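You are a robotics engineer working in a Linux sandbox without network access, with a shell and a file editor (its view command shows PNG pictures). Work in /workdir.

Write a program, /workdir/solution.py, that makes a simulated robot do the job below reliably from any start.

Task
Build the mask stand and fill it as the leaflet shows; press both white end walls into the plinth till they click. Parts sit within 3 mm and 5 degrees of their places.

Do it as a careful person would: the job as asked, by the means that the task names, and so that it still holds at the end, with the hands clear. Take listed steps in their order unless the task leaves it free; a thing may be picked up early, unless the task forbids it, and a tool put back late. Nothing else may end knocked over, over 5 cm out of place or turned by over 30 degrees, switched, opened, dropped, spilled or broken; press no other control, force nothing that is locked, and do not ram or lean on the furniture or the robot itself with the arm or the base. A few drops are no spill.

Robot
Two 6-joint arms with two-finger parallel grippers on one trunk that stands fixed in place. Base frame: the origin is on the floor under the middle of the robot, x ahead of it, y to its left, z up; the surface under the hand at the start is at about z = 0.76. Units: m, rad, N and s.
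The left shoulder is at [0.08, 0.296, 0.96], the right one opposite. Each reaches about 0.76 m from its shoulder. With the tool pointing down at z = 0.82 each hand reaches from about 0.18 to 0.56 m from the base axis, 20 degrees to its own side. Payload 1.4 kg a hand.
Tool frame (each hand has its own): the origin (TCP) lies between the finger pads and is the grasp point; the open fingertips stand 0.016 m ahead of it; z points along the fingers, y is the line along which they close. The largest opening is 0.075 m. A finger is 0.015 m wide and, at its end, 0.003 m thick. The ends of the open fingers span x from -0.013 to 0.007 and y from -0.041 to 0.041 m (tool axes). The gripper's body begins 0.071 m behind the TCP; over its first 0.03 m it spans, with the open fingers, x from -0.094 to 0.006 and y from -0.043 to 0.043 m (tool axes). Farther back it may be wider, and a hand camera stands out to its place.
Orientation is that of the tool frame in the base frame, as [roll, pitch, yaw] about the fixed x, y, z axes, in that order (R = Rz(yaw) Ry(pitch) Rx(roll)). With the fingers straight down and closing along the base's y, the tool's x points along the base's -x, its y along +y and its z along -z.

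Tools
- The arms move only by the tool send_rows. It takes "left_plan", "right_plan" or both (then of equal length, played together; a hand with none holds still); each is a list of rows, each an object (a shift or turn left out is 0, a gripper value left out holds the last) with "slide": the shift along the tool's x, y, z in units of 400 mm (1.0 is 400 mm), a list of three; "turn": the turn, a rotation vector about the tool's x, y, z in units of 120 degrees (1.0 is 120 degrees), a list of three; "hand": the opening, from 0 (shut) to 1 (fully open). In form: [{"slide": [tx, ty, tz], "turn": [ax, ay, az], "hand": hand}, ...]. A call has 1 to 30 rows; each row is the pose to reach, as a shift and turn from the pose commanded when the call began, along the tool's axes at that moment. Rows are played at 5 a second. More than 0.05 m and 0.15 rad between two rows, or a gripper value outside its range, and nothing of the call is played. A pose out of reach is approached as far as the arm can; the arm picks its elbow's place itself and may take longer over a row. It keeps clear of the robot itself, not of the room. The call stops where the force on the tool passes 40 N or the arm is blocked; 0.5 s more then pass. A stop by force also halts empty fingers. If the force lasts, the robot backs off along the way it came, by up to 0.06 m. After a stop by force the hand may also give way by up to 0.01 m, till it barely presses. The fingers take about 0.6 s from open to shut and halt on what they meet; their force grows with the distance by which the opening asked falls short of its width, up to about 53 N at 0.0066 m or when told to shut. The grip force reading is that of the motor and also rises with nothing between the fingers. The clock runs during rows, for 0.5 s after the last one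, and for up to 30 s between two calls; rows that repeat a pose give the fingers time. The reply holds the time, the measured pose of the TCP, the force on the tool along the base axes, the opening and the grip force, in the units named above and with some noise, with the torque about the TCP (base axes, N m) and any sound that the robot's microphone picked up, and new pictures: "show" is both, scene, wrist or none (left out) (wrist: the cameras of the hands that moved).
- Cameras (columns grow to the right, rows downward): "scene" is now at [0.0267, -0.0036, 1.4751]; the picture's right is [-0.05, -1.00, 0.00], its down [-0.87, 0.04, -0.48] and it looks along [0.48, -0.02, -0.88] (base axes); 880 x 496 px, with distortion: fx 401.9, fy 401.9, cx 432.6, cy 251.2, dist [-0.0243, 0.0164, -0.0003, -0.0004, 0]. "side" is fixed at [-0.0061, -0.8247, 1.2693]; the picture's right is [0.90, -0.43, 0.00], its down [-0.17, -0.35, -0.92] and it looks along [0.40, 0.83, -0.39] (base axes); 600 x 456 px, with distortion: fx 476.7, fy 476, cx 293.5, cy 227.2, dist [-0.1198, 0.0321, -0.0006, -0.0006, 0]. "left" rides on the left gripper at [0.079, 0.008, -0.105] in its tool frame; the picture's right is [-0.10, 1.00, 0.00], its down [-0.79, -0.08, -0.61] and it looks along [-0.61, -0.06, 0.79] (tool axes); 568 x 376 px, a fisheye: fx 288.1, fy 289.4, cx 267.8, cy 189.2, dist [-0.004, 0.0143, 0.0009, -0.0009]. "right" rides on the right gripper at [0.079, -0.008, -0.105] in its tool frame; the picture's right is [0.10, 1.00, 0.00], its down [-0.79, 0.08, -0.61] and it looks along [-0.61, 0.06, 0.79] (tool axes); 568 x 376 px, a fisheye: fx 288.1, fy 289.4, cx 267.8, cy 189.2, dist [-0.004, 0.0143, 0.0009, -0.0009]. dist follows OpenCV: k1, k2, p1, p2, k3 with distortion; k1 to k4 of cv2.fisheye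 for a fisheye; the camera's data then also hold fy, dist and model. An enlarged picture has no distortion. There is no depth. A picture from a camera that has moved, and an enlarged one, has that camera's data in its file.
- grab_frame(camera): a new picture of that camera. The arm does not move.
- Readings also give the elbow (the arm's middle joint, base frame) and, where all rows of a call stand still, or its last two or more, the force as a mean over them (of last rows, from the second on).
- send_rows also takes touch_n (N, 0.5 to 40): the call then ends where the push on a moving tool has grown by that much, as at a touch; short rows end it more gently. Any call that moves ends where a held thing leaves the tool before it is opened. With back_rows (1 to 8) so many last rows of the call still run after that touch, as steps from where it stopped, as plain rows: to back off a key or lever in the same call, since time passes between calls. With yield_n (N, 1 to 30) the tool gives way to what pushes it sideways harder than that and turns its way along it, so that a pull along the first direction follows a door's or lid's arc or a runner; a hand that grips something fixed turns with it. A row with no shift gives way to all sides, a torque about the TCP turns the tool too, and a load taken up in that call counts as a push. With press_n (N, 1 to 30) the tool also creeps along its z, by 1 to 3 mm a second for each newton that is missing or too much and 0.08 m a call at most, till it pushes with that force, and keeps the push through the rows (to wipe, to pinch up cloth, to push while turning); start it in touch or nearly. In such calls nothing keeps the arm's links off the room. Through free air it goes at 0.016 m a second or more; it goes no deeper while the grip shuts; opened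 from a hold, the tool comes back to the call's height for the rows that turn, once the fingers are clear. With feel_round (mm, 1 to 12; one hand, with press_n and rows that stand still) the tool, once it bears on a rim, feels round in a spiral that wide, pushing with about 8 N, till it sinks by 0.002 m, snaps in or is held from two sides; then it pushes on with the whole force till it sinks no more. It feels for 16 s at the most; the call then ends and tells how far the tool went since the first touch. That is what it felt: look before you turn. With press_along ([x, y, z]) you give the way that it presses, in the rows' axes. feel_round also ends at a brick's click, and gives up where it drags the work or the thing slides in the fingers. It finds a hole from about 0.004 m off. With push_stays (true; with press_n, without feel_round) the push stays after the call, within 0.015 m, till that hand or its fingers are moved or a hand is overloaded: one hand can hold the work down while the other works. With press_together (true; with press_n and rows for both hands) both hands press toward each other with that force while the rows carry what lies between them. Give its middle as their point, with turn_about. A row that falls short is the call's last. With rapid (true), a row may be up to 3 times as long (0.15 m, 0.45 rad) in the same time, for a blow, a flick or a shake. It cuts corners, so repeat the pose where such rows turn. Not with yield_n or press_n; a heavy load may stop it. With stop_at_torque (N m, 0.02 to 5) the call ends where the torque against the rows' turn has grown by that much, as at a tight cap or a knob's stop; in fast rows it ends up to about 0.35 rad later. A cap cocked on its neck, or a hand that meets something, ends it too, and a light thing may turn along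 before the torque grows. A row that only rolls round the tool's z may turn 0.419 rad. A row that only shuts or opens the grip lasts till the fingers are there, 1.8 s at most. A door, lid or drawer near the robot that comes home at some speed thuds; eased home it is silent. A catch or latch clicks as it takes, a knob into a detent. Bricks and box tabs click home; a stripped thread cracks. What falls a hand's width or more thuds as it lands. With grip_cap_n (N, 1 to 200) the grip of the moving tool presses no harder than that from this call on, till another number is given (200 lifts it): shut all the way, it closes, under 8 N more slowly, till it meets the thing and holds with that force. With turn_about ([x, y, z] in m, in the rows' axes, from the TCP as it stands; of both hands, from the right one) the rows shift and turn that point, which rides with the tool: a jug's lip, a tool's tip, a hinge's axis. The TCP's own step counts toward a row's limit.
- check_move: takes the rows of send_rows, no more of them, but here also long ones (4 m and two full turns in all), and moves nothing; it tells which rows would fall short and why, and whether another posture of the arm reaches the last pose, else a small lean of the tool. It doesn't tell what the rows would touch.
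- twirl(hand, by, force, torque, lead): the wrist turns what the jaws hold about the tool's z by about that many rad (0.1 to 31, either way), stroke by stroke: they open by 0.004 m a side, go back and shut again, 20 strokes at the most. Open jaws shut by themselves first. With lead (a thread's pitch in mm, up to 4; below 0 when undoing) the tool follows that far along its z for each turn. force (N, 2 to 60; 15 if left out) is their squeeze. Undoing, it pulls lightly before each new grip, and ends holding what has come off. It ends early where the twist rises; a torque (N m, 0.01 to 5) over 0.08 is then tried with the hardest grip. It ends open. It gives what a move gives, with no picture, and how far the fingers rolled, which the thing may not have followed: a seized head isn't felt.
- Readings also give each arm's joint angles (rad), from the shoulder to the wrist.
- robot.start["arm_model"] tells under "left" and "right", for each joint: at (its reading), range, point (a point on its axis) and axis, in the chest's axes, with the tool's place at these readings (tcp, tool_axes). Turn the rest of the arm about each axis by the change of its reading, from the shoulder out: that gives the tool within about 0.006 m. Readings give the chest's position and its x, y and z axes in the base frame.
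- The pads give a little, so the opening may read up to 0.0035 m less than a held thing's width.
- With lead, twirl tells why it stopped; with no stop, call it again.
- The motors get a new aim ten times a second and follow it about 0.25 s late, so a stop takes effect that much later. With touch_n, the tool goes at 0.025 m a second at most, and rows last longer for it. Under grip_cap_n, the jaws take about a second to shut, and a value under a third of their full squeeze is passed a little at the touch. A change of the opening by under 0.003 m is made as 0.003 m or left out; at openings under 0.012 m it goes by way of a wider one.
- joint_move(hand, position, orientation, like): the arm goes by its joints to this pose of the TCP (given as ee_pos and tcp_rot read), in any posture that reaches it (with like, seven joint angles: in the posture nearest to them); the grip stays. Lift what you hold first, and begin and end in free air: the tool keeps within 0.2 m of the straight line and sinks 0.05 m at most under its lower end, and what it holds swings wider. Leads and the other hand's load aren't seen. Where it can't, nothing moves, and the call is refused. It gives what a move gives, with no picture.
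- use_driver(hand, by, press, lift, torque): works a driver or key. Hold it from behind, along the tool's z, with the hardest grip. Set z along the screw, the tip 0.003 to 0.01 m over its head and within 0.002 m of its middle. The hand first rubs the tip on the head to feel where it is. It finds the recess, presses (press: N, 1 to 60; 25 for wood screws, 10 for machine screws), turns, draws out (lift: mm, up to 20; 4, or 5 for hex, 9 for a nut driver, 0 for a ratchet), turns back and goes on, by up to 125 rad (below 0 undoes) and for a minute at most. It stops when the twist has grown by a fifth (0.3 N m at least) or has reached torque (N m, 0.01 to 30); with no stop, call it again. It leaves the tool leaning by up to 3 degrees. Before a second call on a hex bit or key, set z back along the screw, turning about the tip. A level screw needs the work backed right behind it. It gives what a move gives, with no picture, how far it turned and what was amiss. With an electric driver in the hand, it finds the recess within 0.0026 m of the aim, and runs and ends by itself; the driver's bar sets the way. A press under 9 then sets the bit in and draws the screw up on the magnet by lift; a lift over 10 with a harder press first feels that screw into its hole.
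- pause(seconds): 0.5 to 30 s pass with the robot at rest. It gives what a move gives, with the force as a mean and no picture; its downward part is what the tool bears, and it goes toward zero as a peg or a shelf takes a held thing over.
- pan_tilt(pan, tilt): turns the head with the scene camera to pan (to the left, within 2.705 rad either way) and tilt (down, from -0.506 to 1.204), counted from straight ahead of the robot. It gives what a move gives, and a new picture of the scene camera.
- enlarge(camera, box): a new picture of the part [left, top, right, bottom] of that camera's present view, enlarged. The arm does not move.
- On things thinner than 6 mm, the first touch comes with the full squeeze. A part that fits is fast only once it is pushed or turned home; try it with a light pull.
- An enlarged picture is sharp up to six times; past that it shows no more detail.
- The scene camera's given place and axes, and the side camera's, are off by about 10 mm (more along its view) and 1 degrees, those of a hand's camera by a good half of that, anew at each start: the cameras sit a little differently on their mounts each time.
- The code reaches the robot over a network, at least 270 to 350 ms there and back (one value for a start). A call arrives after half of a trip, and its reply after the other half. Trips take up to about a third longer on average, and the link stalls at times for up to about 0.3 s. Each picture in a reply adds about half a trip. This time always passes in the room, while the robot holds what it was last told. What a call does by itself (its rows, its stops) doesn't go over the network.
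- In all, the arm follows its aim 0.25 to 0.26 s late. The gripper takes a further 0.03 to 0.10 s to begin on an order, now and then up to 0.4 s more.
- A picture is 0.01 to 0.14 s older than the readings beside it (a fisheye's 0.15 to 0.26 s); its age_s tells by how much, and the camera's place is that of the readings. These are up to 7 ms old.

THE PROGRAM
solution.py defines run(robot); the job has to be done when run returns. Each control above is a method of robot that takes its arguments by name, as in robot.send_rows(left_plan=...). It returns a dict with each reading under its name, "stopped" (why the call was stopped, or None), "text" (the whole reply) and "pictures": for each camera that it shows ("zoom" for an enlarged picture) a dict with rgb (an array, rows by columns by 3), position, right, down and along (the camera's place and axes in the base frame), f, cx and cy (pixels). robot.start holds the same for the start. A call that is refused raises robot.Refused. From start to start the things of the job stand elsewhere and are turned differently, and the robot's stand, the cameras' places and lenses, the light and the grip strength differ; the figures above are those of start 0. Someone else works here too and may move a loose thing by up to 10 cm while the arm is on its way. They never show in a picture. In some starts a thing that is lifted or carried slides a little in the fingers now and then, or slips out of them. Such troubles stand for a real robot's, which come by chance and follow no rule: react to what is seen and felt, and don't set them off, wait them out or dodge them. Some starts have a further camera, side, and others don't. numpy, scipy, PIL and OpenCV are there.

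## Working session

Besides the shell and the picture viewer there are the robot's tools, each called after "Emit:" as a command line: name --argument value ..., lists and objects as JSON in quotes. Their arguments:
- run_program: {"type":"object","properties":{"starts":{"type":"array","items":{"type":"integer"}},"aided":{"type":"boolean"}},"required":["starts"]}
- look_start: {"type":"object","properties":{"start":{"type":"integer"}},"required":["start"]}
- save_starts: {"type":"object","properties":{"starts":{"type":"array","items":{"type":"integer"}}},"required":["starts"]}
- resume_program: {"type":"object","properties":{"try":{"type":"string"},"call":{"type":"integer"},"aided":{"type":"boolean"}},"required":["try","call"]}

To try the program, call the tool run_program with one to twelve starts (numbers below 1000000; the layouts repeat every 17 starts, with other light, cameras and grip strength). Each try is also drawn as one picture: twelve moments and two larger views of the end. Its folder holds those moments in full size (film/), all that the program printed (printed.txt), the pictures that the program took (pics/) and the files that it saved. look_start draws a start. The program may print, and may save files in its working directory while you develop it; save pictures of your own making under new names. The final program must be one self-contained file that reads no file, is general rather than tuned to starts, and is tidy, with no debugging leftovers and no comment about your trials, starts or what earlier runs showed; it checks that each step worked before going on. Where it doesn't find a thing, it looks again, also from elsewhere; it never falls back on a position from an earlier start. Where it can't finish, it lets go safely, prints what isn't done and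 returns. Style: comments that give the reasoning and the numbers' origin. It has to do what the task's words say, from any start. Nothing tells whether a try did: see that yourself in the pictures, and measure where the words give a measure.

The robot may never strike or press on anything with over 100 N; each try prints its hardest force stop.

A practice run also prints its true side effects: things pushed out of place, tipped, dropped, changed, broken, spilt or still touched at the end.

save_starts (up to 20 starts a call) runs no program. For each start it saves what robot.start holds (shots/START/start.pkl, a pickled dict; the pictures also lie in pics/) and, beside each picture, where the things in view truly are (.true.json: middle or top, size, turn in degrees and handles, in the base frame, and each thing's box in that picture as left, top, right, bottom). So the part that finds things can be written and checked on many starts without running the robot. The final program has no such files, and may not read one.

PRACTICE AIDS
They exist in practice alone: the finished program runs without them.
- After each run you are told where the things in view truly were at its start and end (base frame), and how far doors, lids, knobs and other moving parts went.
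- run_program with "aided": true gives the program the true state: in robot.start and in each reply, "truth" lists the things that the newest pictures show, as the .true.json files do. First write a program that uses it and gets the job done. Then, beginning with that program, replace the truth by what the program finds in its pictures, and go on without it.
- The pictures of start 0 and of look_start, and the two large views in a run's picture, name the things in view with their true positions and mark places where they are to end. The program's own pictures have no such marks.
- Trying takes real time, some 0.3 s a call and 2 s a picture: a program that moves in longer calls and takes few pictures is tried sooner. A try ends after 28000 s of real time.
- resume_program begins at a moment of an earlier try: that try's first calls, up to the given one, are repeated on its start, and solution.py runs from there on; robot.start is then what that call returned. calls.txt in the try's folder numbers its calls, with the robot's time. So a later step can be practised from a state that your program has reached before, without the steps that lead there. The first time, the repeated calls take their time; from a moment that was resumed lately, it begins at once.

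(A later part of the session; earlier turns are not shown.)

```bash
cd /workdir; cat src/70_bench.py src/85_survey.py
```

```text
# --------------------------------------------------------------- the bench

class Part(Body):
    """A thing on the table. A part of the stand has a place in the plinth's
    frame, and may go in either way round. It clears the stand at `entry`
    above that place, and meets its close fit at `mouth` (millimetres)."""

    click_force = np.inf  # what it took to click a wall home
    origin = None         # where it was taken from
    drop = 0.0            # how far above its place it is to be let go

    def __init__(self, name, shape, place=None, entry=0, either_way=False, mouth=None):
        super().__init__(name, shape)
        self.place, self.either_way = place, either_way
        self.entry, self.mouth = entry * MM, (mouth or entry) * MM
        self.refuted = []  # poses at which a closer look didn't find it

    @property
    def corners(self):
        ends = np.array(np.meshgrid(*self.shape.bounds.T)).reshape(3, -1).T
        return apply(self.T, ends)


def upright(T, z):
    """The pose stood up straight at a height, facing the same way."""
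    return at(*T[:2, 3], z) @ spin(Z, heading(T[:3, 1]) - 90 * DEG)


class Bench:
    """What is known of the things on the table, and the means to look."""

    HAND_BOX = [120, 0, 420, 200]  # the fingers and all that lies ahead of them
    WIDE_BOX = [70, 0, 470, 265]

    def __init__(self, robot):
        self.robot = Listener(robot)
        self.arms = self.left, self.right = [Arm(self.robot, side)
                                             for side in ("left", "right")]
        self.rng = np.random.default_rng(0)
        self.lens = robot.start["pictures"]["scene"]
        self.head = Body("scene camera", T=camera_pose(self.lens))
        self.board, self.blocks = Part("board", BOARD), Part("blocks", BLOCKS)
        self.leaflet = Part("leaflet", LEAFLET)
        self.leaflet.landmark = False  # its model is rough, and it may get nudged
        self.plinth = Part("plinth", PLINTH)
        self.blocks.carrier, self.blocks.local = self.board, at()
        top = PLINTH_TOP * MM
        self.walls = [Part(f"{side} wall", WALL,
                           at(0, y * MM, SLOT_FLOOR * MM) @ spin(Z, 90 * DEG), 14, True)
                      for side, y in (("left", SLOT_Y), ("right", -SLOT_Y))]
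        # The middle grooves begin at the floor of the rail's notch.
        self.panels = [Part(f"{colour} panel", PANELS[colour], at(x * MM, 0, top), 116,
                            mouth=116 if x else 106)
                       for colour, x in (("blue", GROOVE_X), ("orange", 0),
                                         ("green", -GROOVE_X))]
        self.bundles = [Part(f"{colour} bundle", BUNDLES[colour], at(x * MM, 0, top),
                             entry, True)
                        for colour, x, entry in (("yellow", -GROOVE_X / 2, 62),
                                                 ("blue", GROOVE_X / 2, 116))]
        self.rail = Part("header rail", RAIL, at(z=118 * MM), 20, True, 10)
        self.steps = self.walls, self.panels, self.bundles, [self.rail]
        self.parts = sum(self.steps, [])
        # What is found is left out of later searches, so the things that are
        # hard to mistake or that hide others come first.
        self.search_order = self.panels + self.walls + self.bundles + [self.rail]

    @property
    def things(self):
        every = [self.board, self.blocks, self.plinth, self.leaflet] + self.parts
        return [thing for thing in every if thing.T is not None]

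    def other(self, arm):
        return self.left if arm is self.right else self.right

    def holder(self, part):
        return next((arm for arm in self.arms if arm.load is part), None)

    @staticmethod
    def over(base, part):
        """Whether a part's middle is known to be over the plinth or the board."""
        if base.T is None or part.T is None:
            return False
        middle = apply(inverse(base.T) @ part.T, part.shape.middle)
        return bool((abs(middle[:2]) < base.shape.high[:2]).all())

    def on_plinth(self, part):
        return self.over(self.plinth, part)

    def obstacles(self, arm, but=(), parked=False):
        """All that an arm has to keep clear of; the other arm as well, unless
        that is going to be parked."""
        sets = [Boxes.riding(thing.T, thing.shape.hull) for thing in self.things
                if thing is not arm.load and thing not in but]
        sets.append(Boxes.riding(at(), FIXTURES))
        # Whatever is piled up beside the board is taken to be 160 mm high on
        # its left and 40 mm on its right.
        if self.board.T is not None:
            sets.append(Boxes.riding(self.board.T, corners_of(
                [(-250, 500, 430, 900, -10, 150), (100, 500, -900, -370, -10, 20)])))
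        other = self.other(arm)
        if not parked:
            sets.append(other.boxes(other.hand, other.opening))
        return Boxes.join(sets)

    def travel(self, arm, goal, opening=None):
        """Take the hand to a pose by a clear way."""
        # In free air, the hand rests within 20 mm and 3 degrees of its orders.
        if arm.adrift or (np.array(apart(arm.order, arm.read)) > (0.035, 6 * DEG)).any():
            arm.regain()
        arm.leftover = np.zeros(6)
        route = Route(arm, self.other(arm), goal, self.obstacles(arm),
                      max(arm.opening, opening or 0))
        arm.follow(route.rows(0.03 if arm.load else 0.045), opening=opening)

    def home(self, arm):
        """A pose out of the way and out of the scene camera's view, from which
        the hand's camera looks across the board."""
        side = 1 if arm is self.left else -1
        return (at(0.35, side * 0.47, 1.09 if arm.load else 1.03) @ spin(Z, -side * 25 * DEG)
                @ spin(Y, -45 * DEG) @ spin(Z, -side * 20 * DEG) @ DOWN)

    def parked(self, arm):
        return apart(arm.hand, self.home(arm))[0] < 0.05

    def park(self, arm):
        if not self.parked(arm):
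            self.travel(arm, self.home(arm))

    def park_both(self):
        """An arm that the other one hems in gets a second turn."""
        with suppress(Trouble):
            self.park(self.left)
        self.park(self.right)
        self.park(self.left)

    def hand_view(self, arm, box=HAND_BOX):
        reply = self.robot.call("enlarge", camera=arm.side, box=box)
        arm.camera.T = arm.hand @ arm.mount
        view = View(reply["pictures"]["zoom"], arm.camera)
        other = self.other(arm)
        view.blockers = Boxes.join([
            Boxes.riding(arm.hand, np.vstack([finger_boxes(arm.opening), HAND_BODY])),
            other.boxes(other.hand, other.opening)])
        return view

    def head_view(self, points=None, margin=12):
        """The scene camera's picture, enlarged to fit some points if given."""
        box = ([0, 0, *self.lens["rgb"].shape[1::-1]] if points is None
               else framing(self.lens, self.head.T, points, margin))
        reply = self.robot.call("enlarge", camera="scene", box=box)
        view = View(reply["pictures"]["zoom"], self.head)
        view.blockers = Boxes.join([a.boxes(a.hand, a.opening) for a in self.arms])
        return view

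    def far_views(self, arm, points):
        """Views of some points by the scene camera and by the other hand's, if
        that is parked and can tell where it is. It sees the face of a wall
        over its slot, of which the other two see only the edge."""
        views, other = [self.head_view(points)], self.other(arm)
        if self.parked(other):
            view = self.hand_view(other, framing(self.robot.start["pictures"][other.side],
                                                 other.hand @ other.mount, points, 15))
            views += [view] if self.locate_hand(other, view) else []
        return views

    def board_view(self):
        """The board with a rim round it, a wide one on the far side."""
        return self.head_view(apply(self.board.T, [
            (x, y, z) for x, z in ((-0.19, 0), (0.3, 0.1)) for y in (-0.38, 0.38)]))

    def with_plinth(self, part):
        return np.vstack([part.corners, self.plinth.corners])

    def aim_head(self, view, doubt):
        """Fit the scene camera, which may be off by 10 mm and a degree, and
        with it all known things; these stay on the level they rest on."""
        free = [t for t in self.things if not t.carrier]
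        for doubt, tries in ((doubt, 200), (0.2, 30)):
            priors = [self.prior(thing, 7 * doubt) for thing in free]
            fit = Fit([view], self.things, self.things, free + [self.head],
                      priors + [Prior(self.head, self.head.T, 10 * doubt, doubt)], tries)
        return fit

    def calibrate_mount(self, arm, view):
        """Find where the camera sits on the hand, from the open fingers. It
        may be 15 mm off its given place, and 25 mm along its view. The best
        find so far is kept; a true one matches over 80 % of the outline."""
        view.camera, view.blockers = Body("camera"), None
        camera, fingers = view.camera, Body("fingers", FINGERS, np.eye(4))
        for offset in product((-9, 0, 9), (-9, 0, 9), range(-21, 22, 7)):
            camera.T = arm.given_mount @ at(*np.array(offset) * MM)
            Fit([view], [fingers], [], [camera], [Prior(camera, camera.T, 3, 0.6)], 30)
            share = Fit([view], [fingers], [], [camera],
                        [Prior(camera, arm.given_mount, (6, 6, 10), 0.6)], 0).support()[1]
            if share > arm.mount_match:
                arm.mount_match, arm.mount = share, camera.T
        return arm.mount_match > 0.8

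    def locate_hand(self, arm, view):
        """Fit the hand's camera to the things whose poses are known."""
        known = [thing for thing in self.things if not self.holder(thing)]
        guess, best = arm.camera.T, (-1, 0, None)
        mm, deg = arm.calibration.doubt(arm.q)
        for attempt, widen in enumerate((1.3, 3, 2, 2)):
            arm.camera.T = guess if attempt < 2 else best[2]
            Fit([view], known, self.things, [arm.camera],
                [Prior(arm.camera, arm.camera.T, widen * mm, widen * deg)],
                200 if attempt or deg > 1 else 40)
            fit = Fit([view], known, self.things, [arm.camera],
                      [Prior(arm.camera, arm.camera.T, 2, 0.5)], 16)
            count, share = fit.support()
            if share > best[0] + 0.03 * attempt:
                best = share, count, arm.camera.T
            # True fits find three quarters of their edges or more.
            if best[0] > 0.72 or count < 80:
                break
        share, count, arm.camera.T = best
        return share > 0.4 and count > 80

    def prior(self, thing, loose=1):
        """Where a thing should be now, given where it was last seen."""
        T, slide = thing.T, 2 * loose
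        if thing.carrier is self.plinth:
            return Prior(thing, thing.local, 1, 0.7, anchor=self.plinth)
        if thing in (self.plinth, self.board):
            return Prior(thing, upright(T, BOARD_Z), (slide, slide, 0.1), (0.03, 0.03, 1))
        if thing is self.leaflet:
            return Prior(thing, upright(T, TABLE_Z) @ spin(Y, LEAFLET_LEAN), (slide, slide, 0.1),
                         (0.03, 0.1, 1), about=spin(Y, -LEAFLET_LEAN))
        for floor in (BOARD_Z, TABLE_Z, BOARD_Z + PLINTH_TOP * MM):
            if T[2, 2] > 0.997 and abs(T[2, 3] - floor) < 4 * MM:
                return Prior(thing, upright(T, floor), (slide, slide, 0.3), (0.2, 0.8, 1))
        corners = thing.corners
        lowest = corners[corners[:, 2] < corners[:, 2].min() + 3 * MM]
        low = lowest.mean(0)
        for floor in (BOARD_Z, TABLE_Z):
            if abs(low[2] - floor) < 4 * MM:
                # A thing that is propped up may be so at any angle.
                return Prior(thing, at(z=floor - low[2]) @ T, (slide, slide, 0.5),
                             1.5 if len(lowest) > 2 else 5, about=inverse(T) @ at(*low))
        return Prior(thing, T, slide, 1.5)

    def camera_priors(self, views):
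        """The hands' cameras are less sure of their places than the head's."""
        return [Prior(view.camera, view.camera.T, *(
            (0.5, 0.05) if view.camera is self.head else (2, 0.5))) for view in views]

    def load_prior(self, arm, loose, slide):
        """The pads fix a held part's plane; within that plane it can slide."""
        across = abs(arm.grip[:3, 1]) > 0.7
        return Prior(arm.load, inverse(arm.camera.T) @ arm.load.T,
                     np.where(across, 0.7 * loose, slide),
                     np.where(across, slide, 0.5 * loose), arm.camera, at(*arm.grip[:3, 3]))

    def follow_load(self, arm, views, loose):
        """Look for the held part where it was in the fingers, and then ever
        further off between them. A farther find has to match clearly better."""
        held = arm.camera.T @ inverse(arm.grip @ arm.mount)
        closing = arm.hand[:3, 1]
        down = unit(closing * closing[2] - Z)
        best = -1, held
        for fall, slide in ((0, 1), (0, 4), (8, 5), (16, 5), (24, 5), (32, 5), (-12, 6)):
            arm.load.T = shifted(held, fall * MM * down)
            match = Fit(views, [arm.load], self.things, [arm.load],
                        [self.load_prior(arm, loose, slide)], 20 * slide).agreement()
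            if match > best[0] + 0.05:
                best = match, arm.load.T
            if best[0] > 0.83:
                break
        arm.load.T = best[1]

    def look(self, arm, focus=(), points=None, loose=1):
        """Look with the hand's camera, and with the others at the points
        given; update the hand, its load and the things in focus."""
        views = [self.hand_view(arm)]
        if not self.locate_hand(arm, views[0]):
            arm.camera.T = arm.hand @ arm.mount
        if points is not None:
            views += self.far_views(arm, points) if arm.load else [self.head_view(points)]
        free = [view.camera for view in views] + list(focus)
        priors = self.camera_priors(views) + [self.prior(thing) for thing in focus]
        if arm.load:
            self.follow_load(arm, views, loose)
            free.append(arm.load)
            priors.append(self.load_prior(arm, 1, 1))
        fit = Fit(views, self.things, self.things, free, priors)
        arm.saw_hand_at(arm.camera.T @ inverse(arm.mount), fit.support()[1] > 0.5)
        if arm.load:
            arm.grip = inverse(arm.load.T) @ arm.hand
        return fit

    def confirm(self, arm, part):
        """Look at a part from near by. If it isn't there, it has been moved or
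        mistaken, and has to be searched for anew."""
        expected = part.T
        fit = self.look(arm, [part], part.corners)
        count, share = fit.support(part, fit.views[0])
        if not fit.shows(part) or count > 40 and share < 0.3:
            if not self.holder(part) and not self.on_plinth(part):
                part.T, part.refuted = None, part.refuted + [expected]
            raise Trouble(f"the {part.name} is not where it was")


# ---------------------------------------------------------------- surveying

def identify(bench, thing, view):
    """Search one view for a thing. Its pose is set, or left None."""
    thing.T = None
    board, is_part = bench.board, thing in bench.parts
    rolls = [0, 90 * DEG] if is_part else [LEAFLET_LEAN * (thing is bench.leaflet)]
    near = ((bench.plinth, 0.06) if thing is board
            else None if board.T is None else (board, 0.2 if is_part else 0.3))
    search = Search(view, thing, bench.things, board)
    bodies = [view.camera, bench.plinth, thing]
    before = best = [body.T for body in bodies]
    highest = 0
    for guess in sum((search.candidates(roll, is_part, near, bench.rng) for roll in rolls), []):
        set_poses(bodies, before[:2] + [guess])
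        if thing is board:
            fit = bench.aim_head(view, 1)
        else:
            riders = [t for t in bench.things if thing in (t, t.carrier)]
            fit = Fit([view], riders, bench.things, [thing], [bench.prior(thing)])
        (count, share), (odds, hue) = fit.support(), search.judge(thing.T)
        if any(alike(thing.T, T) for T in thing.refuted):
            odds /= 2
        print("cand", thing.name, count, "%.2f %.0f %.2f" % (share, odds, hue), thing.T[:3, 3] / MM, "%.2f" % thing.T[2, 2])
        # Walls and panels come upright in holders on the board. Beside it, the
        # leaflet's white rim or the wood's grain can pass for one of them, and
        # one that is half hidden can pass for one that leans.
        astray = thing in bench.walls + bench.panels and not (
            bench.over(board, thing) and thing.T[2, 2] > 0.98)
        merit = odds * share * hue * (0.5 if astray else 1)
        # Real finds reach at least a third more than these limits.
        if (count > 45 and share > (0.6 if is_part else 0.45) and hue > 0.3
                and odds > 28 and merit > highest):
            highest, best = merit, [body.T for body in bodies]
    set_poses(bodies, best)
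    return highest > 0


def look_at(bench, arm, target):
    """Hold the open hand well above all parts, its camera on a point."""
    bearing = heading(target - arm.chain.shoulder)
    hands = np.array([at(*target) @ spin(Z, bearing + yaw * DEG) @ spin(Y, -tilt * DEG)
                      @ DOWN @ at(0.045, 0, -0.23)
                      for yaw in (0, -25, 25) for tilt in (20, 30, 10, 40, 0)])
    bench.park(bench.other(arm))
    costs = awkwardness(arm, hands, arm.WIDEST, bench.obstacles(arm), 15 * MM)
    if costs.min() == np.inf:
        raise Trouble(f"the {arm.side} hand can't look there")
    bench.travel(arm, hands[np.argmin(costs + 0.02 * np.arange(len(hands)))], arm.WIDEST)


def find_board(bench):
    """Find the plinth, the board under it and the leaflet behind them; turn
    the head if they are not in view."""
    for aim in (None, (0, 1.0), (0.4, 0.9), (-0.4, 0.9), (0, 0.7)):
        if aim:
            reply = bench.robot.call("pan_tilt", pan=aim[0], tilt=aim[1])
            bench.lens = reply["pictures"]["scene"]
            bench.head.T = camera_pose(bench.lens)
        view = bench.head_view()
        if identify(bench, bench.plinth, view) and identify(bench, bench.board, view):
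            identify(bench, bench.leaflet, view)
            return
    raise Trouble("the plinth and its board are not to be seen")


def get_ready(bench):
    """Find everything, and learn how cameras and arms sit in the room."""
    bench.park_both()
    find_board(bench)
    view = bench.board_view()
    bench.aim_head(view, 0.3)
    for part in bench.search_order:
        identify(bench, part, view)
    bench.aim_head(view, 0.2)
    for arm, side in zip(bench.arms, (1, -1)):
        for y in (0.06, 0.14, 0):
            with suppress(Trouble):
                look_at(bench, arm, apply(bench.plinth.T, [0, side * y, 0]))
                if bench.calibrate_mount(arm, bench.hand_view(arm)):
                    break
        bench.look(arm, [bench.plinth])


def drop_stale(bench, view):
    """Follow the loose things that have shifted, and forget those that are
    gone. What is mostly hidden tells nothing."""
    for thing in [bench.plinth] + bench.parts:
        if thing.T is None or thing.carrier or bench.holder(thing):
            continue
        seen = [t for t in bench.things if thing in (t, t.carrier)]
        for prior in (Prior(thing, thing.T, 0.01, 0.01), bench.prior(thing, 2)):
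            fit = Fit([view], seen, bench.things, [thing], [prior])
            count, share = fit.support()
            if share > 0.6 or count < 30 or fit.shows(thing, 0.6):
                break
        else:
            print("stale", thing.name, count, share)
            thing.T = None


def survey(bench):
    """Bring all poses up to date. What the scene camera can't find is looked
    for with the hands' cameras, along both sides of the board."""
    bench.park_both()
    view = bench.board_view()
    drop_stale(bench, view)

    def search(view):
        for thing in [bench.plinth] + bench.search_order:
            if thing.local is None:
                identify(bench, thing, view)
        return all(thing.local is not None for thing in [bench.plinth] + bench.parts)

    if search(view):
        return
    for x, y in ((0, -0.3), (0.17, -0.1), (0.17, 0.1), (0.05, 0.28), (-0.1, 0.05), (-0.15, -0.2)):
        arm = bench.left if y > 0 else bench.right
        if arm.load:
            continue
        with suppress(Trouble):
            look_at(bench, arm, apply(bench.board.T, [x, y, 0]))
            bench.look(arm)
            if search(bench.hand_view(arm, bench.WIDE_BOX)):
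                return
```

```bash
cd /workdir; cat src/40_vision.py src/35_parts.py src/30_shapes.py
```

```text
# ----------------------------------------------------- fitting to pictures

class Body:
    """A thing or a camera with a pose T in the room. It may ride on another."""

    landmark = True  # whether a camera may take its bearings from it

    def __init__(self, name, shape=None, T=None):
        self.name, self.shape = name, shape
        self.carrier, self.local = None, T

    @property
    def T(self):
        if self.carrier is None or self.local is None:
            return self.local
        return None if self.carrier.T is None else self.carrier.T @ self.local

    @T.setter
    def T(self, T):
        alone = self.carrier is None or T is None
        self.local = T if alone else inverse(self.carrier.T) @ T

    def ride_on(self, carrier):
        T, self.carrier = self.T, carrier
        self.T = T

    def mover(self, free):
        """The free body that this one moves with, if any."""
        return self if self in free else self.carrier if self.carrier in free else None


def set_poses(bodies, poses):
    """Carriers first, so that their riders end up where they are told."""
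    for body, T in sorted(zip(bodies, poses), key=lambda pair: bool(pair[0].carrier)):
        body.T = T


def camera_pose(picture):
    axes = np.stack([picture[k] for k in ("right", "down", "along")], 1)
    return pose(Rotation.from_matrix(axes).as_matrix(), picture["position"])


def framing(lens, T, points, margin):
    """The box that holds some points, and so many pixels round them, in the
    picture of a camera at a pose. It is at least a sixth of the picture."""
    size = shape = np.array(lens["rgb"].shape[1::-1])
    local = apply(inverse(T), points)
    radius = np.arctan2(np.linalg.norm(local[:, :2], axis=1), local[:, 2])
    if lens.get("model") == "fisheye":
        shape = size.min()  # its enlargements are square
    else:
        radius = np.tan(radius) * (1 + lens["dist"][0] * np.tan(radius) ** 2)
    pixels = lens["f"] * radius[:, None] * unit(local[:, :2]) + [lens["cx"], lens["cy"]]
    span = np.ptp(pixels, axis=0) + 2 * margin
    half = shape * np.clip(max(span / shape), 1 / 6, 1) / 2
    middle = np.clip((pixels.max(0) + pixels.min(0)) / 2, half, size - half)
    return np.r_[middle - half, middle + half].round().astype(int).tolist()


class View:
    """An enlarged (so undistorted) picture and the camera that took it."""

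    def __init__(self, picture, camera):
        self.camera = camera
        self.f = picture["f"]
        # cx and cy count from the picture's corner, arrays from pixel centres.
        self.centre = np.array([picture["cx"], picture["cy"]]) - 0.5
        self.rgb = np.asarray(picture["rgb"], np.float32)
        self.size = np.array(self.rgb.shape[1::-1])
        smooth = cv2.GaussianBlur(self.rgb, (0, 0), 1.0)
        self.slopes = [cv2.Sobel(smooth, -1, *d, scale=1 / 8)
                       for d in ((1, 0), (0, 1))]
        # Most of a picture is plain, so the median slope is its grain.
        self.grain = np.median(np.linalg.norm(self.slopes[0], axis=2)) + 0.1
        self.blockers = None  # Boxes of the robot's parts that are in the way

    def project(self, points):
        local = apply(inverse(self.camera.T), points)
        depth = np.maximum(local[..., 2:], 1e-3)
        return self.f * local[..., :2] / depth + self.centre, local[..., 2]

    def holds(self, pixels, border=3):
        return ((pixels > border) & (pixels < self.size - 1 - border)).all(-1)

    def hidden(self, points, solids):
        eye = self.camera.T[:3, 3]
        hidden = np.zeros(len(points), bool)
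        if self.blockers:
            hidden = self.blockers.crossed(points, eye) > 0
        for shape, T in solids:
            back = inverse(T)
            hidden[~hidden] = shape.hides(apply(back, points[~hidden]),
                                          apply(back, eye))
        return hidden


def read_pixels(image, pixels):
    grid = np.asarray(pixels, np.float32)
    flat = grid.reshape(-1, 2)
    spare = -len(flat) % 256  # remap takes maps under 32768 rows only
    flat = np.pad(flat, ((0, spare), (0, 0))).reshape(-1, 256, 2)
    got = cv2.remap(image, flat, None, cv2.INTER_LINEAR,
                    borderMode=cv2.BORDER_REPLICATE)
    got = got.reshape(flat.shape[0] * 256, -1)[:grid.size // 2]
    return got.reshape(grid.shape[:-1] + image.shape[2:])


class Marks:
    """The points of one body's edges that one view should show."""

    PITCH = 6  # pixels between the points used

    def __init__(self, view, body, solids):
        self.view, self.body = view, body
        shape, T = body.shape, body.T
        eye = apply(inverse(T), view.camera.T[:3, 3])
        local, out, facing, rim = shape.outline(eye)
        points = apply(T, local)
        pixels, depth = view.project(points)
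        run = view.project(apply(T, local + shape.along * shape.SPACING))[0]
        run -= pixels
        keep = (facing & (depth > 0.03) & view.holds(pixels)
                & (shape.rank < np.linalg.norm(run, axis=1) / self.PITCH))
        lifted = apply(T, shape.points[keep] + out[keep] * 0.2 * MM)
        keep[keep] = ~view.hidden(lifted, solids)
        self.index, self.rim = np.flatnonzero(keep), rim[keep]
        self.points, self.pixels = points[keep], pixels[keep]
        self.normals = unit(run[keep])[:, ::-1] * [1, -1]
        # Pixels that each point moves across its edge for a metre's shift.
        off = (self.pixels - view.centre) / view.f
        slope = np.c_[self.normals, -np.sum(self.normals * off, 1)]
        self.gain = slope @ view.camera.T[:3, :3].T * view.f / depth[keep, None]

    def __len__(self):
        return len(self.points)

    def jacobian(self, free):
        J = np.zeros((len(self), 6 * len(free)))
        for body, sign in ((self.body.mover(free), 1), (self.view.camera, -1)):
            if body in free:
                k = 6 * free.index(body)
                arm = self.points - body.T[:3, 3]
                J[:, k:k + 6] += sign * np.c_[self.gain, np.cross(arm, self.gain)]
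        return J

    def edges(self, reach, most=8):
        """Offsets and strengths (0 to 1) of the picture's edges that run
        past each point, within so many pixels."""
        steps = np.arange(-reach - 1, reach + 2)
        n = self.normals[:, None]
        across = np.zeros((len(self), len(steps), 3), np.float32)
        along = across.copy()
        for side in (-2, 0, 2):
            where = (self.pixels[:, None] + n * steps[:, None]
                     + side * n[..., ::-1] * [1, -1])
            gx, gy = (read_pixels(s, where) for s in self.view.slopes)
            across += (gx * n[..., :1] + gy * n[..., 1:]) / 3
            along += (gx * n[..., 1:] - gy * n[..., :1]) / 3
        size = np.linalg.norm(across, axis=2)
        before, here, after = size[:, :-2], size[:, 1:-1], size[:, 2:]
        clear = (here - 2 * np.linalg.norm(along, axis=2)[:, 1:-1]
                 - 1.2 * self.view.grain)
        clear = np.maximum(clear, 0) * (here >= before) * (here > after)
        strength = clear / (clear + 2.0)
        curve = np.minimum(before - 2 * here + after, -1e-6)
        offset = steps[1:-1] + np.clip((before - after) / (2 * curve), -1, 1)
        best = np.argsort(-strength, 1)[:, :most]
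        pad = ((0, 0), (0, most - best.shape[1]))
        return (np.pad(np.take_along_axis(offset, best, 1), pad),
                np.pad(np.take_along_axis(strength, best, 1), pad))


class Prior:
    """A body is expected at a pose, in the room or relative to an anchor,
    give or take so many millimetres and degrees. These are counted along and
    about its own axes, or those of a frame that rides with it."""

    def __init__(self, body, T, mm, deg, anchor=None, about=at()):
        self.body, self.T, self.anchor, self.about = body, T, anchor, about
        self.spread = np.r_[np.ones(3) * mm * MM, np.ones(3) * deg * DEG]

    def rows(self, free):
        wanted = (self.T if self.anchor is None else self.anchor.T @ self.T) @ self.about
        scale = np.kron(np.eye(2), wanted[:3, :3].T) / self.spread[:, None]
        J = np.zeros((6, 6 * len(free)))
        for body, sign in ((self.body, 1), (self.anchor, -1)):
            if body in free:
                k = 6 * free.index(body)
                lever = np.eye(6)
                lever[:3, 3:] = np.cross(wanted[:3, 3] - body.T[:3, 3], np.eye(3))
                J[:, k:k + 6] += sign * scale @ lever
        return J, scale @ gap(wanted, self.body.T @ self.about)


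EDGE_NOISE = 1.0  # pixels; neighbouring points err alike, so it is generous
STRAY = 0.25      # an edge this weak and right on the spot counts for half


def match(offsets, strengths, moved, blur):
    """For each point, where its edge lies and how sure that is."""
    near = strengths * np.exp(-0.5 * ((offsets - moved[..., None]) / blur) ** 2)
    total = near.sum(-1) + 1e-9
    return (near * offsets).sum(-1) / total, total / (total + STRAY)


def fit_once(marks, free, priors, reach, tries, rng):
    """One linearised fit. Edges are matched softly, first widely and then
    narrowly, from several guesses at once; the best match is taken."""
    J = np.vstack([m.jacobian(free) for m in marks])
    P, miss = (np.concatenate(a) for a in zip(*(p.rows(free) for p in priors)))
    held, pull = P.T @ P, -P.T @ miss
    loose = np.linalg.inv(held)
    if reach is None:
        wander = np.sqrt(np.sum(J @ loose * J, 1))
        reach = int(np.clip(2.5 * np.percentile(wander, 80), 4, 60))
    offsets, strengths = (np.vstack(a) for a in
                          zip(*(m.edges(reach) for m in marks)))
    steps = rng.multivariate_normal(loose @ pull, loose, tries,
                                    method="cholesky")
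    steps[0] = 0
    first = reach / (3 if tries == 1 else 5)
    for blur in np.geomspace(max(first, 1.2), 0.8, 10):
        aim, sure = match(offsets, strengths, steps @ J.T, blur)
        weight = sure / max(EDGE_NOISE, blur) ** 2
        H = (J.T * weight[:, None]) @ J + held
        steps = np.linalg.solve(H, ((weight * aim) @ J + pull)[..., None])[..., 0]
    sure = match(offsets, strengths, steps @ J.T, 1.0)[1]
    cost = np.sum((steps @ P.T + miss) ** 2, 1)
    best = np.argmax(sure.sum(1) - 1.5 * cost)
    set_poses(free, [nudged(body.T, step)
                     for body, step in zip(free, steps[best].reshape(-1, 6))])
    return np.split(sure[best], np.cumsum([len(m) for m in marks])[:-1]), H[best]


class Fit:
    """Moves the free bodies till the edges of the seen ones match the views.
    All of the solids can hide edges."""

    def __init__(self, views, seen, solids, free, priors, tries=24):
        rng = np.random.default_rng(0)
        self.views, self.marks, self.sure, self.free, self.H = views, [], [], free, None
        rounds = [(None, tries), (6, 1), (3, 1)] if tries else [(4, 1), (3, 1)]
        for reach, count in rounds:
            placed = [(b.shape, b.T) for b in solids]
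            marks = [Marks(v, b, placed) for v in views for b in seen
                     if b.mover(free) or v.camera in free and b.landmark]
            self.marks = [m for m in marks if len(m)]
            if not self.marks:
                self.sure = []
                return
            self.sure, self.H = fit_once(self.marks, free, priors, reach,
                                         count, rng)

    def support(self, body=None, view=None):
        """How many points should show, and which share found their edge."""
        sure = [s for m, s in zip(self.marks, self.sure)
                if body in (None, m.body) and view in (None, m.view)]
        found = np.concatenate(sure + [[]]) > 0.4
        return len(found), found.sum() / max(len(found), 1)

    def shows(self, body, least=0.5):
        count, share = self.support(body)
        return count >= 25 and share >= least

    def agreement(self):
        """The mean of the views' shares. One with few points is undecided."""
        each = [self.support(view=view) for view in self.views]
        return np.mean([(n * share + 20) / (n + 40) for n, share in each])


def bundle_shape(long, high):
    """A bundle has a 32 mm paper band round its middle, and white hems that
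    take up 7.5 % of its faces along the top and the foot."""
    prints = []
    for side in (-1, 1):
        prints.append([(-13, 16 * side, high), (13, 16 * side, high), Z])
        for x in (-16, 16):
            prints.append([(x, 16 * side, 4), (x, 16 * side, high - 4), X * x / 16])
            prints += [[(x, 18 * side, z), (x, (long / 2 - 4) * side, z), X * x / 16]
                       for z in (0.075 * high, 0.925 * high)]
    return Shape([block(32, long, 0, high)], radius=2, prints=prints)


# The parts, measured by fitting these models to close-ups. Each stands on its
# origin, with its thickness along x and its length along y.
SLOT_Y, SLOT_FLOOR, PLINTH_TOP = 98, 8, 22
GROOVE_X = 47
PLINTH = Shape([block(128, 232, 0, PLINTH_TOP)],
               [block(113, 15, SLOT_FLOOR, PLINTH_TOP, y=y)
                for y in (-SLOT_Y, SLOT_Y)])
WALL = Shape([block(14, 112, 0, 130)],
             [block(4, 5.2, 14, 130, x, y)
              for x in (-5, 5) for y in (-GROOVE_X, 0, GROOVE_X)]
             + [block(14, 13.2, 120, 130)])
RAIL = Shape([block(12, 236, 0, 44)],
             [block(12, 15.2, 0, 11, y=y) for y in (-SLOT_Y, SLOT_Y)])
PANELS = {colour: Shape([block(4, 189, 0, high)])
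          for colour, high in (("blue", 70), ("orange", 58), ("green", 46))}
BUNDLES = {"blue": bundle_shape(175, 92), "yellow": bundle_shape(150, 85)}
# The parts board has its origin in the middle of its top. Its wooden blocks
# are the panels' rack and the holders for the walls and the rail.
BOARD_THICK = 10.5
BOARD = Shape([block(310, 680, -BOARD_THICK, 0)])
BLOCKS = Shape(
    [(x0, x1, y - 8, y + 8, 0, 16) for y in (175, 300)
     for x0, x1 in ((-134, -117.5), (-112.5, -62.5), (-57.5, -7.5), (-2.5, 14))]
    + [(-75, -45, y0, y1, 0, 16) for y0, y1 in ((-182.5, -166.5), (-267.5, -197.5))]
    + [block(14, 16, 0, 16, x, y) for x in (88.5, 115.5) for y in (-160, -260)],
    radius=1)
TABLE_Z, TABLE_EDGE = 0.76, 0.15
BOARD_Z = TABLE_Z + BOARD_THICK * MM
# The outline of the fully open fingers, as the hand's own camera shows it.
FINGERS = Wire([[(x, side * (37.5 + y), z) for x, y, z in points]
                for side in (-1, 1) for points in (
                    ((7, 1.8, 15.2), (7, 6.4, -11.3), (6, 19, -41)),
                    ((6.1, -0.7, 16.2), (-3.8, -0.9, 15.8), (-13, -0.6, 6.8)))])
# The leaflet leans back on an easel; its origin is at its foot.
LEAFLET = Shape([(0, 3, -210, 210, 0, 297)])
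LEAFLET_LEAN = 24.4 * DEG


# ----------------------------------------------------------------- shapes

def crossed_boxes(boxes, points, eye):
    """The slab test: at which share of the way from each point to the eye
    does the line last leave a box? 0 where it crosses none."""
    with np.errstate(divide="ignore", invalid="ignore"):
        t = (boxes[:, :, None] - points[:, None]) / (eye - points)[:, None]
    enter, leave = t.min(1).max(2), t.max(1).min(2)
    return np.where((enter < leave) & (enter < 1), leave, 0).max(0, initial=0)


class Shape:
    """A solid made of boxes less box-shaped cuts, with points on its edges.

    Boxes are (x0, x1, y0, y1, z0, z1) in millimetres. Edges are rounded with
    the radius given, which moves their place in a picture a little. Prints
    are straight borders of colour: two ends and the normal of their face.
    """

    SPACING = 1.5 * MM

    def __init__(self, solids, cuts=(), radius=0.5, prints=()):
        self.radius = radius * MM
        every = np.array(list(solids) + list(cuts), float).reshape(-1, 3, 2)
        grid = [np.unique(every[:, a]) for a in range(3)]
        full = np.zeros([len(g) - 1 for g in grid], bool)
        for k, box in enumerate(every):
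            cells = [slice(*np.searchsorted(g, b)) for g, b in zip(grid, box)]
            full[tuple(cells)] = k < len(solids)
        grid = [g * MM for g in grid]
        self.low = np.array([g[0] for g in grid])
        self.high = np.array([g[-1] for g in grid])
        self.size = self.high - self.low
        self.middle = (self.high + self.low) / 2
        self.bounds = np.array([self.low, self.high])
        self.boxes = self._merge(full, grid)
        self.hull = self.boxes if len(solids) > 1 else self.bounds  # cuts filled in
        rows = self._sample_edges(full, grid)
        for first, last, normal in np.array(prints, float):
            count = int(np.linalg.norm(last - first) * MM / self.SPACING)
            rows += [np.r_[p * MM, unit(last - first), normal, normal, False]
                     for p in np.linspace(first, last, count)]
        self.points, self.along, self.face_a, self.face_b, convex = np.split(
            np.array(rows), [3, 6, 9, 12], 1)
        self.convex = convex[:, 0] > 0
        # An evenly spread number for each point, to thin the points out by.
        self.rank = (np.arange(len(rows)) * 0.618034) % 1

    @staticmethod
    def _merge(full, grid):
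        """Cover the filled cells with few boxes, for ray tests."""
        boxes, todo = [], full.copy()
        while todo.any():
            low = np.argwhere(todo)[0]
            high = low + 1
            for a in np.argsort(full.shape):
                while high[a] < full.shape[a]:
                    more = high + np.eye(3, dtype=int)[a]
                    if not full[tuple(map(slice, low, more))].all():
                        break
                    high = more
            todo[tuple(map(slice, low, high))] = False
            boxes.append([[g[i] for g, i in zip(grid, end)]
                          for end in (low, high)])
        return np.array(boxes)

    def _sample_edges(self, full, grid):
        """An edge runs where one or three of four cells round it are full."""
        rows = []
        for a in range(3):
            b, c = (a + 1) % 3, (a + 2) % 3
            cells = np.pad(full.transpose(a, b, c), 1).astype(int)
            for j, k in np.ndindex(len(grid[b]), len(grid[c])):
                round_it = cells[:, j:j + 2, k:k + 2].reshape(-1, 4)
                kind = round_it @ [1, 2, 4, 8]
                ends = np.flatnonzero(np.diff(kind))
                for i, stop in zip(ends, ends[1:]):
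                    four = round_it[i + 1]
                    if four.sum() not in (1, 3):
                        continue
                    convex = four.sum() == 1
                    odd = np.argmax(four == convex)
                    sign = -1 if convex else 1
                    sides = (sign * (2 * (odd // 2) - 1) * np.eye(3)[b],
                             sign * (2 * (odd % 2) - 1) * np.eye(3)[c])
                    first = grid[a][i] + self.radius + 0.5 * MM
                    last = grid[a][stop] - self.radius - 0.5 * MM
                    count = max(1, int((last - first) / self.SPACING))
                    for t in (np.arange(count) + 0.5) / count:
                        p = np.zeros(3)
                        p[[a, b, c]] = (first + t * (last - first),
                                        grid[b][j], grid[c][k])
                        rows.append(np.r_[p, np.eye(3)[a], *sides, convex])
        return rows

    def outline(self, eye):
        """Where the rounded edges appear from an eye in the shape's frame,
        which of them face it, and which of those bound the silhouette."""
        ray = unit(eye - self.points)
        a = np.sum(ray * self.face_a, 1)
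        b = np.sum(ray * self.face_b, 1)
        out = unit(self.face_a + self.face_b)
        # A face seen almost edge-on is too thin to show both of its edges.
        rim = self.convex & (np.minimum(a, b) < 0.02)
        facing = np.where(self.convex, np.maximum(a, b) > 0.02,
                          np.minimum(a, b) > 0.1)
        if self.radius >= 2 * MM:  # so round an edge is sharp only in outline
            facing &= rim | ~self.convex
        across = unit(np.cross(ray, self.along))
        across *= np.sign(np.sum(across * out, 1))[:, None]
        bulge = np.where(rim[:, None], across, out) - self.face_a - self.face_b
        points = self.points + self.radius * self.convex[:, None] * bulge
        return points, out, facing, rim

    def hides(self, points, eye):
        """Whether the solid lies between an eye and each of the points."""
        return crossed_boxes(self.boxes, points[None], eye[None, None]) > 0

    def distance(self, points):
        """Distance of points from the solid; below 0 inside one of its boxes."""
        d = np.maximum(self.boxes[:, 0, None] - points,
                       points - self.boxes[:, 1, None])
        outside = np.linalg.norm(np.maximum(d, 0), axis=2)
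        return (outside + np.minimum(d.max(2), 0)).min(0)


class Wire(Shape):
    """Lines (in millimetres) that show from wherever the camera is."""

    def __init__(self, lines):
        rows = [np.r_[p, unit(b - a)] for points in np.array(lines) * MM
                for a, b in zip(points, points[1:])
                for p in np.linspace(a, b, 12)[1:-1]]
        self.points, self.along = np.split(np.array(rows), 2, 1)
        self.rank = np.zeros(len(rows))

    def outline(self, eye):
        every = np.ones(len(self.points), bool)
        return self.points, 0 * self.points, every, every


def block(thick, long, z0, z1, x=0.0, y=0.0):
    return (x - thick / 2, x + thick / 2, y - long / 2, y + long / 2, z0, z1)
```

```bash
cd /workdir; cat src/80_grips.py src/99_run.py
```

```text
# ------------------------------------------------------------------- grips

REACH_MARGIN = 0.09  # rad; the sag and the tremor need about half of it
WALL_TILT = 11 * DEG  # a wall goes into its slot leaning towards the robot
# A finger seen from the side, in millimetres along the tool's x and z.
FINGER_SIDE = np.vstack([np.linspace(a, b, 20) for a, b in pairwise(
    [(7, 0, -12), (7, 0, 16), (-4, 0, 16), (-13, 0, 7), (-20, 0, -12)])]) * MM

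# Ways to hold a part: the hand's poses in the part's frame and what each of
# them costs, the part's width between the fingers, and the most play that
# these can have on either side.
Grips = namedtuple("Grips", "holds costs width play")


def face_grips(shape, edges, depths, pitch, slants):
    """Grips on a part's two faces over some of its edges (0 is the top, 180
    the foot), so many millimetres deep and apart. The hand may slant within
    the part's plane."""
    holds, costs = [], []
    for edge in edges:
        frame = at(*shape.middle) @ spin(X, edge * DEG)
        _, long, high = abs(frame[:3, :3]) @ shape.size / 2 / MM
        end = (round(long) - 15) // pitch * pitch
        for y, depth, slant, side in product(range(-end, end + 1, pitch), depths,
                                             slants, (-90, 90)):
            if depth < 2 * high - 20:
                holds.append(frame @ at(0, y * MM, (high - depth) * MM)
                             @ spin(X, slant * DEG) @ spin(Z, side * DEG) @ DOWN)
                costs.append((slant / 45) ** 2 + (y / 60) ** 2 + ((depth - 18) / 25) ** 2)
    holds, costs = np.array(holds), np.array(costs)
    hand = Boxes.riding(holds, np.vstack([HAND_BODY, HAND_CAMERA]))
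    clear = hand.clearance(Boxes.riding(at(), shape.bounds), 0.01) > 5 * MM
    return Grips(holds[clear], costs[clear], shape.size[0], 0.012)


def flat_grips(part):
    """Pinches on the edges of a part that lies flat, with the fingertips 1 mm
    above its underside: across its height, or with one finger in a notch."""
    shape, thick = part.shape, part.shape.size[0]
    down = -np.sign(part.T[2, 0]) * X
    # Each pinch: its spots (y, z in mm), its axis, width and play, and the way
    # along z to the floor of its notch, which the finger stops 2 mm short of.
    pinches = [([(y, shape.middle[2] / MM) for y in range(-75, 76, 15)],
                Z, shape.size[2], 0.008, 0)]
    if shape is RAIL:
        pinches.append(([(-111.8, 9), (111.8, 9)], Y, 12.4 * MM, 5 * MM, 1))
    if shape is WALL:
        pinches.append(([(-31.3, 122), (31.3, 122)], Y, 49.4 * MM, 4 * MM, -1))
    for spots, axis, width, play, inward in pinches:
        holds, costs = [], []
        for (y, z), side, slant in product(spots, (-1, 1), range(-60, 61, 2)):
            R = np.c_[np.cross(side * axis, down), side * axis, down] @ turn(Y * slant * DEG)
            finger = FINGER_SIDE @ R.T
            depths = finger @ down
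            touching = finger[depths > depths.max() - thick]
            aside = (inward * (touching[:, 2] * inward).max() * Z if inward
                     else touching[:, 1].mean() * Y)
            holds.append(pose(R, np.array([0, y, z]) * MM - aside
                              + down * (thick / 2 - MM - depths.max())))
            # A thin part swings in the fingers unless it is held near its middle.
            costs.append((slant / 45) ** 2 + abs(y) * MM / (5 * thick))
        if width < Arm.WIDEST:
            yield Grips(np.array(holds), np.array(costs), width,
                        min(play, (Arm.WIDEST - width) / 2))


def awkwardness(arm, hands, opening, obstacles, least_gap=1.5 * MM, margin=REACH_MARGIN):
    """A cost for each pose of the hand, which grows as it nears the arm's
    limits or an obstacle, and is infinite where it comes too near."""
    spare = arm.spare(hands)
    cost = np.full(len(hands), np.inf)
    can = np.flatnonzero(spare > margin)
    for some in np.array_split(can, len(can) // 200 + 1):
        if len(some):
            room = arm.boxes(hands[some], opening).clearance(obstacles, 0.02) / MM
            tight = np.where(room > 1, 4 / np.maximum(room, 1), 5 - room)
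            cost[some] = np.where(room * MM > least_gap, 0.07 / spare[some] + tight, np.inf)
    return cost


def roomiest_opening(hand, width, obstacles, play=0.012):
    """The opening at which the fingers keep farthest both from the part
    between them and from all round it. (Under 12 mm they open wider first.)"""
    plays = np.minimum(np.array([4, 6, 8, 10, 12]) * MM, play)
    openings = np.clip(width + 2 * plays, 0.014, Arm.WIDEST)
    rooms = [Boxes.riding(hand, finger_boxes(opening)).clearance(obstacles)[0]
             for opening in openings]
    return openings[np.argmax(np.minimum(plays, rooms))]


def way_out(arm, hand, opening, obstacles, far):
    """A pose from which the fingers can come in straight, and to which they
    can leave: back along the tool, straight up, or something in between. At
    the end of the arm's reach, a shorter way has to do."""
    for share in (1, 0.7, 0.45):
        ends = [shifted(hand, share * far * unit(up * Z - (1 - up) * hand[:3, 2]))
                for up in (0, 0.35, 0.7, 1)]
        costs = [awkwardness(arm, np.array(line(hand, end, 0.01, 1)), opening,
                             obstacles, -1, 0.04).sum() for end in ends]
        if min(costs) < np.inf:
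            break
    return ends[np.argmin(costs)]


def leaning(holds, degrees):
    """The same grips with the hand leaning across the part's plane."""
    closings = spin(Y, degrees * DEG) @ holds
    closings[..., :3, 3] = holds[..., :3, 3]
    return closings


def tipped(part, degrees):
    """The pose of a standing part once it is tipped onto an edge of its foot."""
    return part.T @ turned_about(np.sign(degrees) * part.shape.high[0] * X, Y, degrees * DEG)


class Plan:
    """What it costs either hand to take a part, to pass it on and to place
    it. Where one hand takes it well and the other places it well, or where
    it has to be taken by its edges, it goes from hand to hand."""

    HANDOVER = 2.0  # about what a grip at a slant of 60 degrees costs

    def __init__(self, bench, part, failures=0):
        self.bench, self.part, self.failures = bench, part, failures
        self.obstacles = {arm: bench.obstacles(arm, [part], parked=True) for arm in bench.arms}
        # Where the hand doesn't fit between the walls, a panel may be let go a
        # little early: it is deep in its grooves by then, and slides home.
        self.places = list(product([part.place] + [part.place @ HALF_TURN] * part.either_way,
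                                   (0, 0.015, 0.03) if part in bench.panels else (0,)))
        self.fine = face_grips(part.shape, [0], (-1, 4, 12, 22, 35), 15, range(-70, 71, 10))
        self.coarse = face_grips(part.shape, [0], (12, 22, 35), 30, range(-60, 61, 20))
        self.between = face_grips(part.shape, (0, 90, 180, 270), [22], 30, range(-40, 41, 20))

    def summed(self, arm, stops, **limits):
        """Half the awkwardness of each grip over some stops of the hand."""
        costs = np.zeros(len(stops[0][0]))
        for hands, opening in stops:
            can = np.isfinite(costs)
            if can.any():
                costs[can] += awkwardness(arm, hands[can], opening,
                                          self.obstacles[arm], **limits) / 2
        return costs

    def placing(self, arm, holds, **limits):
        """The cost of each grip for each way that the part may be placed."""
        part = self.part
        midway = (at(z=part.entry) @ spin(Y, -WALL_TILT) if part in self.bench.walls
                  else at(z=part.entry / 2))
        return np.array([drop / 0.025 + self.summed(arm, [
            (self.bench.plinth.T @ stop @ place @ holds, part.shape.size[0] + 0.006)
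            for stop in (at(z=drop), midway, at(z=part.entry + 0.02))], **limits)
            for place, drop in self.places])

    def taking(self, arm, grips, lean=0, lift=0.0):
        hands = at(z=lift) @ self.part.T @ leaning(grips.holds, lean)
        # Inside the stand the fingers have little room to open.
        play = min(grips.play, 0.004 if self.bench.on_plinth(self.part) else 0.008)
        lifted = at(z=lift + 0.025) @ tipped(self.part, lean) @ grips.holds
        costs = self.summed(arm, [(hands, grips.width + 2 * play), (lifted, grips.width)],
                            least_gap=-MM if lift else 1.5 * MM)
        if lean:
            # The more the hand leans, the deeper the far finger has to get hold.
            room = self.part.shape.high[1:] - abs(grips.holds[:, 1:3, 3])
            costs[(room < np.array([25, 0.85 * abs(lean)]) * MM).any(1)] = np.inf
        # After failures, chance has a say, so that the same grip isn't tried for ever.
        return costs + (lean / 15) ** 2 + self.bench.rng.random(len(hands)) * self.failures / 2

    @cached_property
    def finishing(self):
        return {arm: self.fine.costs + self.placing(arm, self.fine.holds).min(0)
                for arm in self.bench.arms}

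    def passing(self, hold, width, options):
        """The cost of going on by each of the other hand's options (grips and
        their costs), next to a hand that holds the part so."""
        holds, costs = options
        there = Boxes.riding(hold, hand_boxes(width + 0.016))
        room = np.minimum(*(Boxes.riding(holds @ at(z=-back), hand_boxes(
            self.fine.width + 0.024)).clearance(there) for back in (0, 0.05)))
        return self.HANDOVER + costs + np.where(room > 0.015, 0.01 / room.clip(0.015), np.inf)

    @cached_property
    def options(self):
        """For each arm, grips in which it may be handed the part, and the cost
        from there on: first those to hand it back from, then those to place it."""
        last, options = {}, {}
        for arm, costs in self.finishing.items():
            best = np.argsort(costs)[:120]
            last[arm] = self.fine.holds[best], costs[best]
        for arm, (holds, costs) in last.items():
            back = [self.passing(hold, self.fine.width, last[self.bench.other(arm)]).min()
                    for hold in self.between.holds] + self.between.costs / 2
            options[arm] = np.vstack([self.between.holds, holds]), np.r_[back, costs]
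        return options

    def first_grip(self):
        """The arm that is to take the part, the set of grips, the one to use
        and the lean of the hand as it comes. A bundle is free to rock, so a
        hand that has to lean to reach it can tip it into line."""
        part, bench = self.part, self.bench
        stands = part.T[2, 2] > 0.7
        leans = (0, -12, 12, -24, 24, -36, 36) if part in bench.bundles else (0,)
        least, choice = np.inf, None
        for arm, lean in product(bench.arms if stands else [], leans[:3]):
            costs = self.finishing[arm] + self.taking(arm, self.fine, lean)
            if costs.min() < least:
                least, choice = costs.min(), (arm, self.fine, self.fine.holds[costs.argmin()], lean)
        for grips, arm, lean in product([self.coarse] if stands else flat_grips(part),
                                        bench.arms if least > self.HANDOVER + 1 else [], leans):
            # The floor has to be touched, so clearance is judged a bit above.
            costs = self.taking(arm, grips, lean, 0 if stands else 0.006)
            costs += grips.costs * (0.2 if stands else 0.5)
            for k in np.argsort(costs):
                if costs[k] + self.HANDOVER + 1 >= least:
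                    break
                cost = costs[k] + self.passing(grips.holds[k], grips.width,
                                               self.options[bench.other(arm)]).min()
                if cost < least:
                    least, choice = cost, (arm, grips, grips.holds[k], lean)
        print("plan", part.name, "%.1f" % least)
        if not choice:
            raise Trouble(f"no hand can take the {part.name} to its place")
        return choice

    def meeting(self, giver):
        """The other hand's grip, and a pose of the part in the free space over
        the board at which both arms have reach to spare and keep apart; or None."""
        bench, part, taker = self.bench, self.part, self.bench.other(giver)
        holds = self.options[taker][0]
        costs = self.passing(giver.grip, giver.width, self.options[taker])
        poses = np.tile(np.eye(4), (30000, 1, 1))
        poses[:, :3, :3] = Rotation.random(len(poses), random_state=bench.rng).as_matrix()
        poses[:, :3, 3] = bench.rng.uniform((0.3, -0.15, 0.98), (0.5, 0.15, 1.1), (len(poses), 3))
        poses = poses @ at(*-part.shape.middle)
        for k in np.argsort(costs)[:min(12, np.isfinite(costs).sum())]:
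            hands = [(arm, poses @ grip @ at(z=-back)) for back in (0, 0.065)
                     for arm, grip in ((giver, giver.grip), (taker, holds[k]))]
            spare = np.min([arm.spare(T) for arm, T in hands], 0)
            # Hands that point down keep the board in their cameras' view.
            ease = np.where(spare > 0.2, 0.3 / spare.clip(0.2), np.inf) + sum(
                T[:, 2, 2] for _, T in hands[:2])
            for n in np.argsort(ease)[:min(400, np.isfinite(ease).sum())]:
                boxes = [arm.boxes(T[n], 0.05) for arm, T in hands]
                boxes.append(Boxes.riding(poses[n], part.shape.bounds))
                if (Boxes.join(boxes).clearance(self.obstacles[giver])[0] > 0.03
                        and taker.gap_to([T[n] for _, T in hands[1::2]],
                                         giver, hands[0][1][n], 0.05) > 0.012):
                    return holds[k], poses[n]
        return None


# ------------------------------------------------------------------ the job

ATTEMPTS = 6  # for each part


def recover(bench, arm):
    """After a mishap: note if the load has left the hand, and free the fingers."""
    arm.note(bench.robot.call("pause", seconds=1.0))
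    if arm.adrift:
        arm.regain()
    if arm.load and not arm.holds():
        arm.load.T, arm.load = None, None
    if not arm.load and arm.opening > 2 * MM:
        arm.set_opening(min(arm.opening + 0.012, arm.WIDEST))
    elif arm.load and bench.plinth.T is not None:
        lift_clear(bench, arm)


def attempt(bench, action, *arguments):
    """Try an action. If it goes wrong, make both arms safe and tell why."""
    try:
        action(bench, *arguments)
    except Trouble as trouble:
        print("trouble", trouble)
        for arm in bench.arms:
            with suppress(Trouble):
                recover(bench, arm)
        return trouble
    return None


def build(bench):
    get_ready(bench)
    # Lying bundles are stood up first, while there are no walls yet to knock.
    attempt(bench, survey)
    for part in bench.bundles:
        attempt(bench, stand_up, part)
    for step in bench.steps:
        failures = Counter()

        def urgency(part):
            """Within a step the order is free. A difficult part waits its
            turn, unless it is in a hand or left in the others' way."""
            return not bench.holder(part), failures[part] - 3 * bench.on_plinth(part)

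        while todo := [part for part in step if not part.carrier]:
            part = min(todo, key=urgency)
            if trouble := attempt(bench, install, part, failures[part]):
                failures[part] += 1
                if step is not bench.walls:
                    attempt(bench, click_walls)
                if failures[part] == ATTEMPTS:
                    raise trouble
        # A catch that is sprung later on gets more tries after each step. In
        # case a pop went unheard, both walls get one more press at the end.
        trouble = attempt(bench, click_walls, step is bench.steps[-1])
        if trouble and any(wall.click_force == np.inf for wall in bench.walls):
            raise trouble


def run(robot):
    bench = Bench(robot)
    try:
        build(bench)
    except Trouble as trouble:
        print(f"Not finished: {trouble}.")
    for arm in bench.arms:
        with suppress(Trouble):
            if arm.load:
                bench.travel(arm, at(z=0.025) @ arm.load.origin @ arm.grip)
                set_down(bench, arm)
    with suppress(Trouble):
        bench.park_both()
    for part in bench.parts:
        if not part.carrier:
            print(f"Not done: the {part.name} is not in its place.")
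    if bench.robot.latched < 2:
        print("Not done: not both walls were heard to click and stay so.")
```

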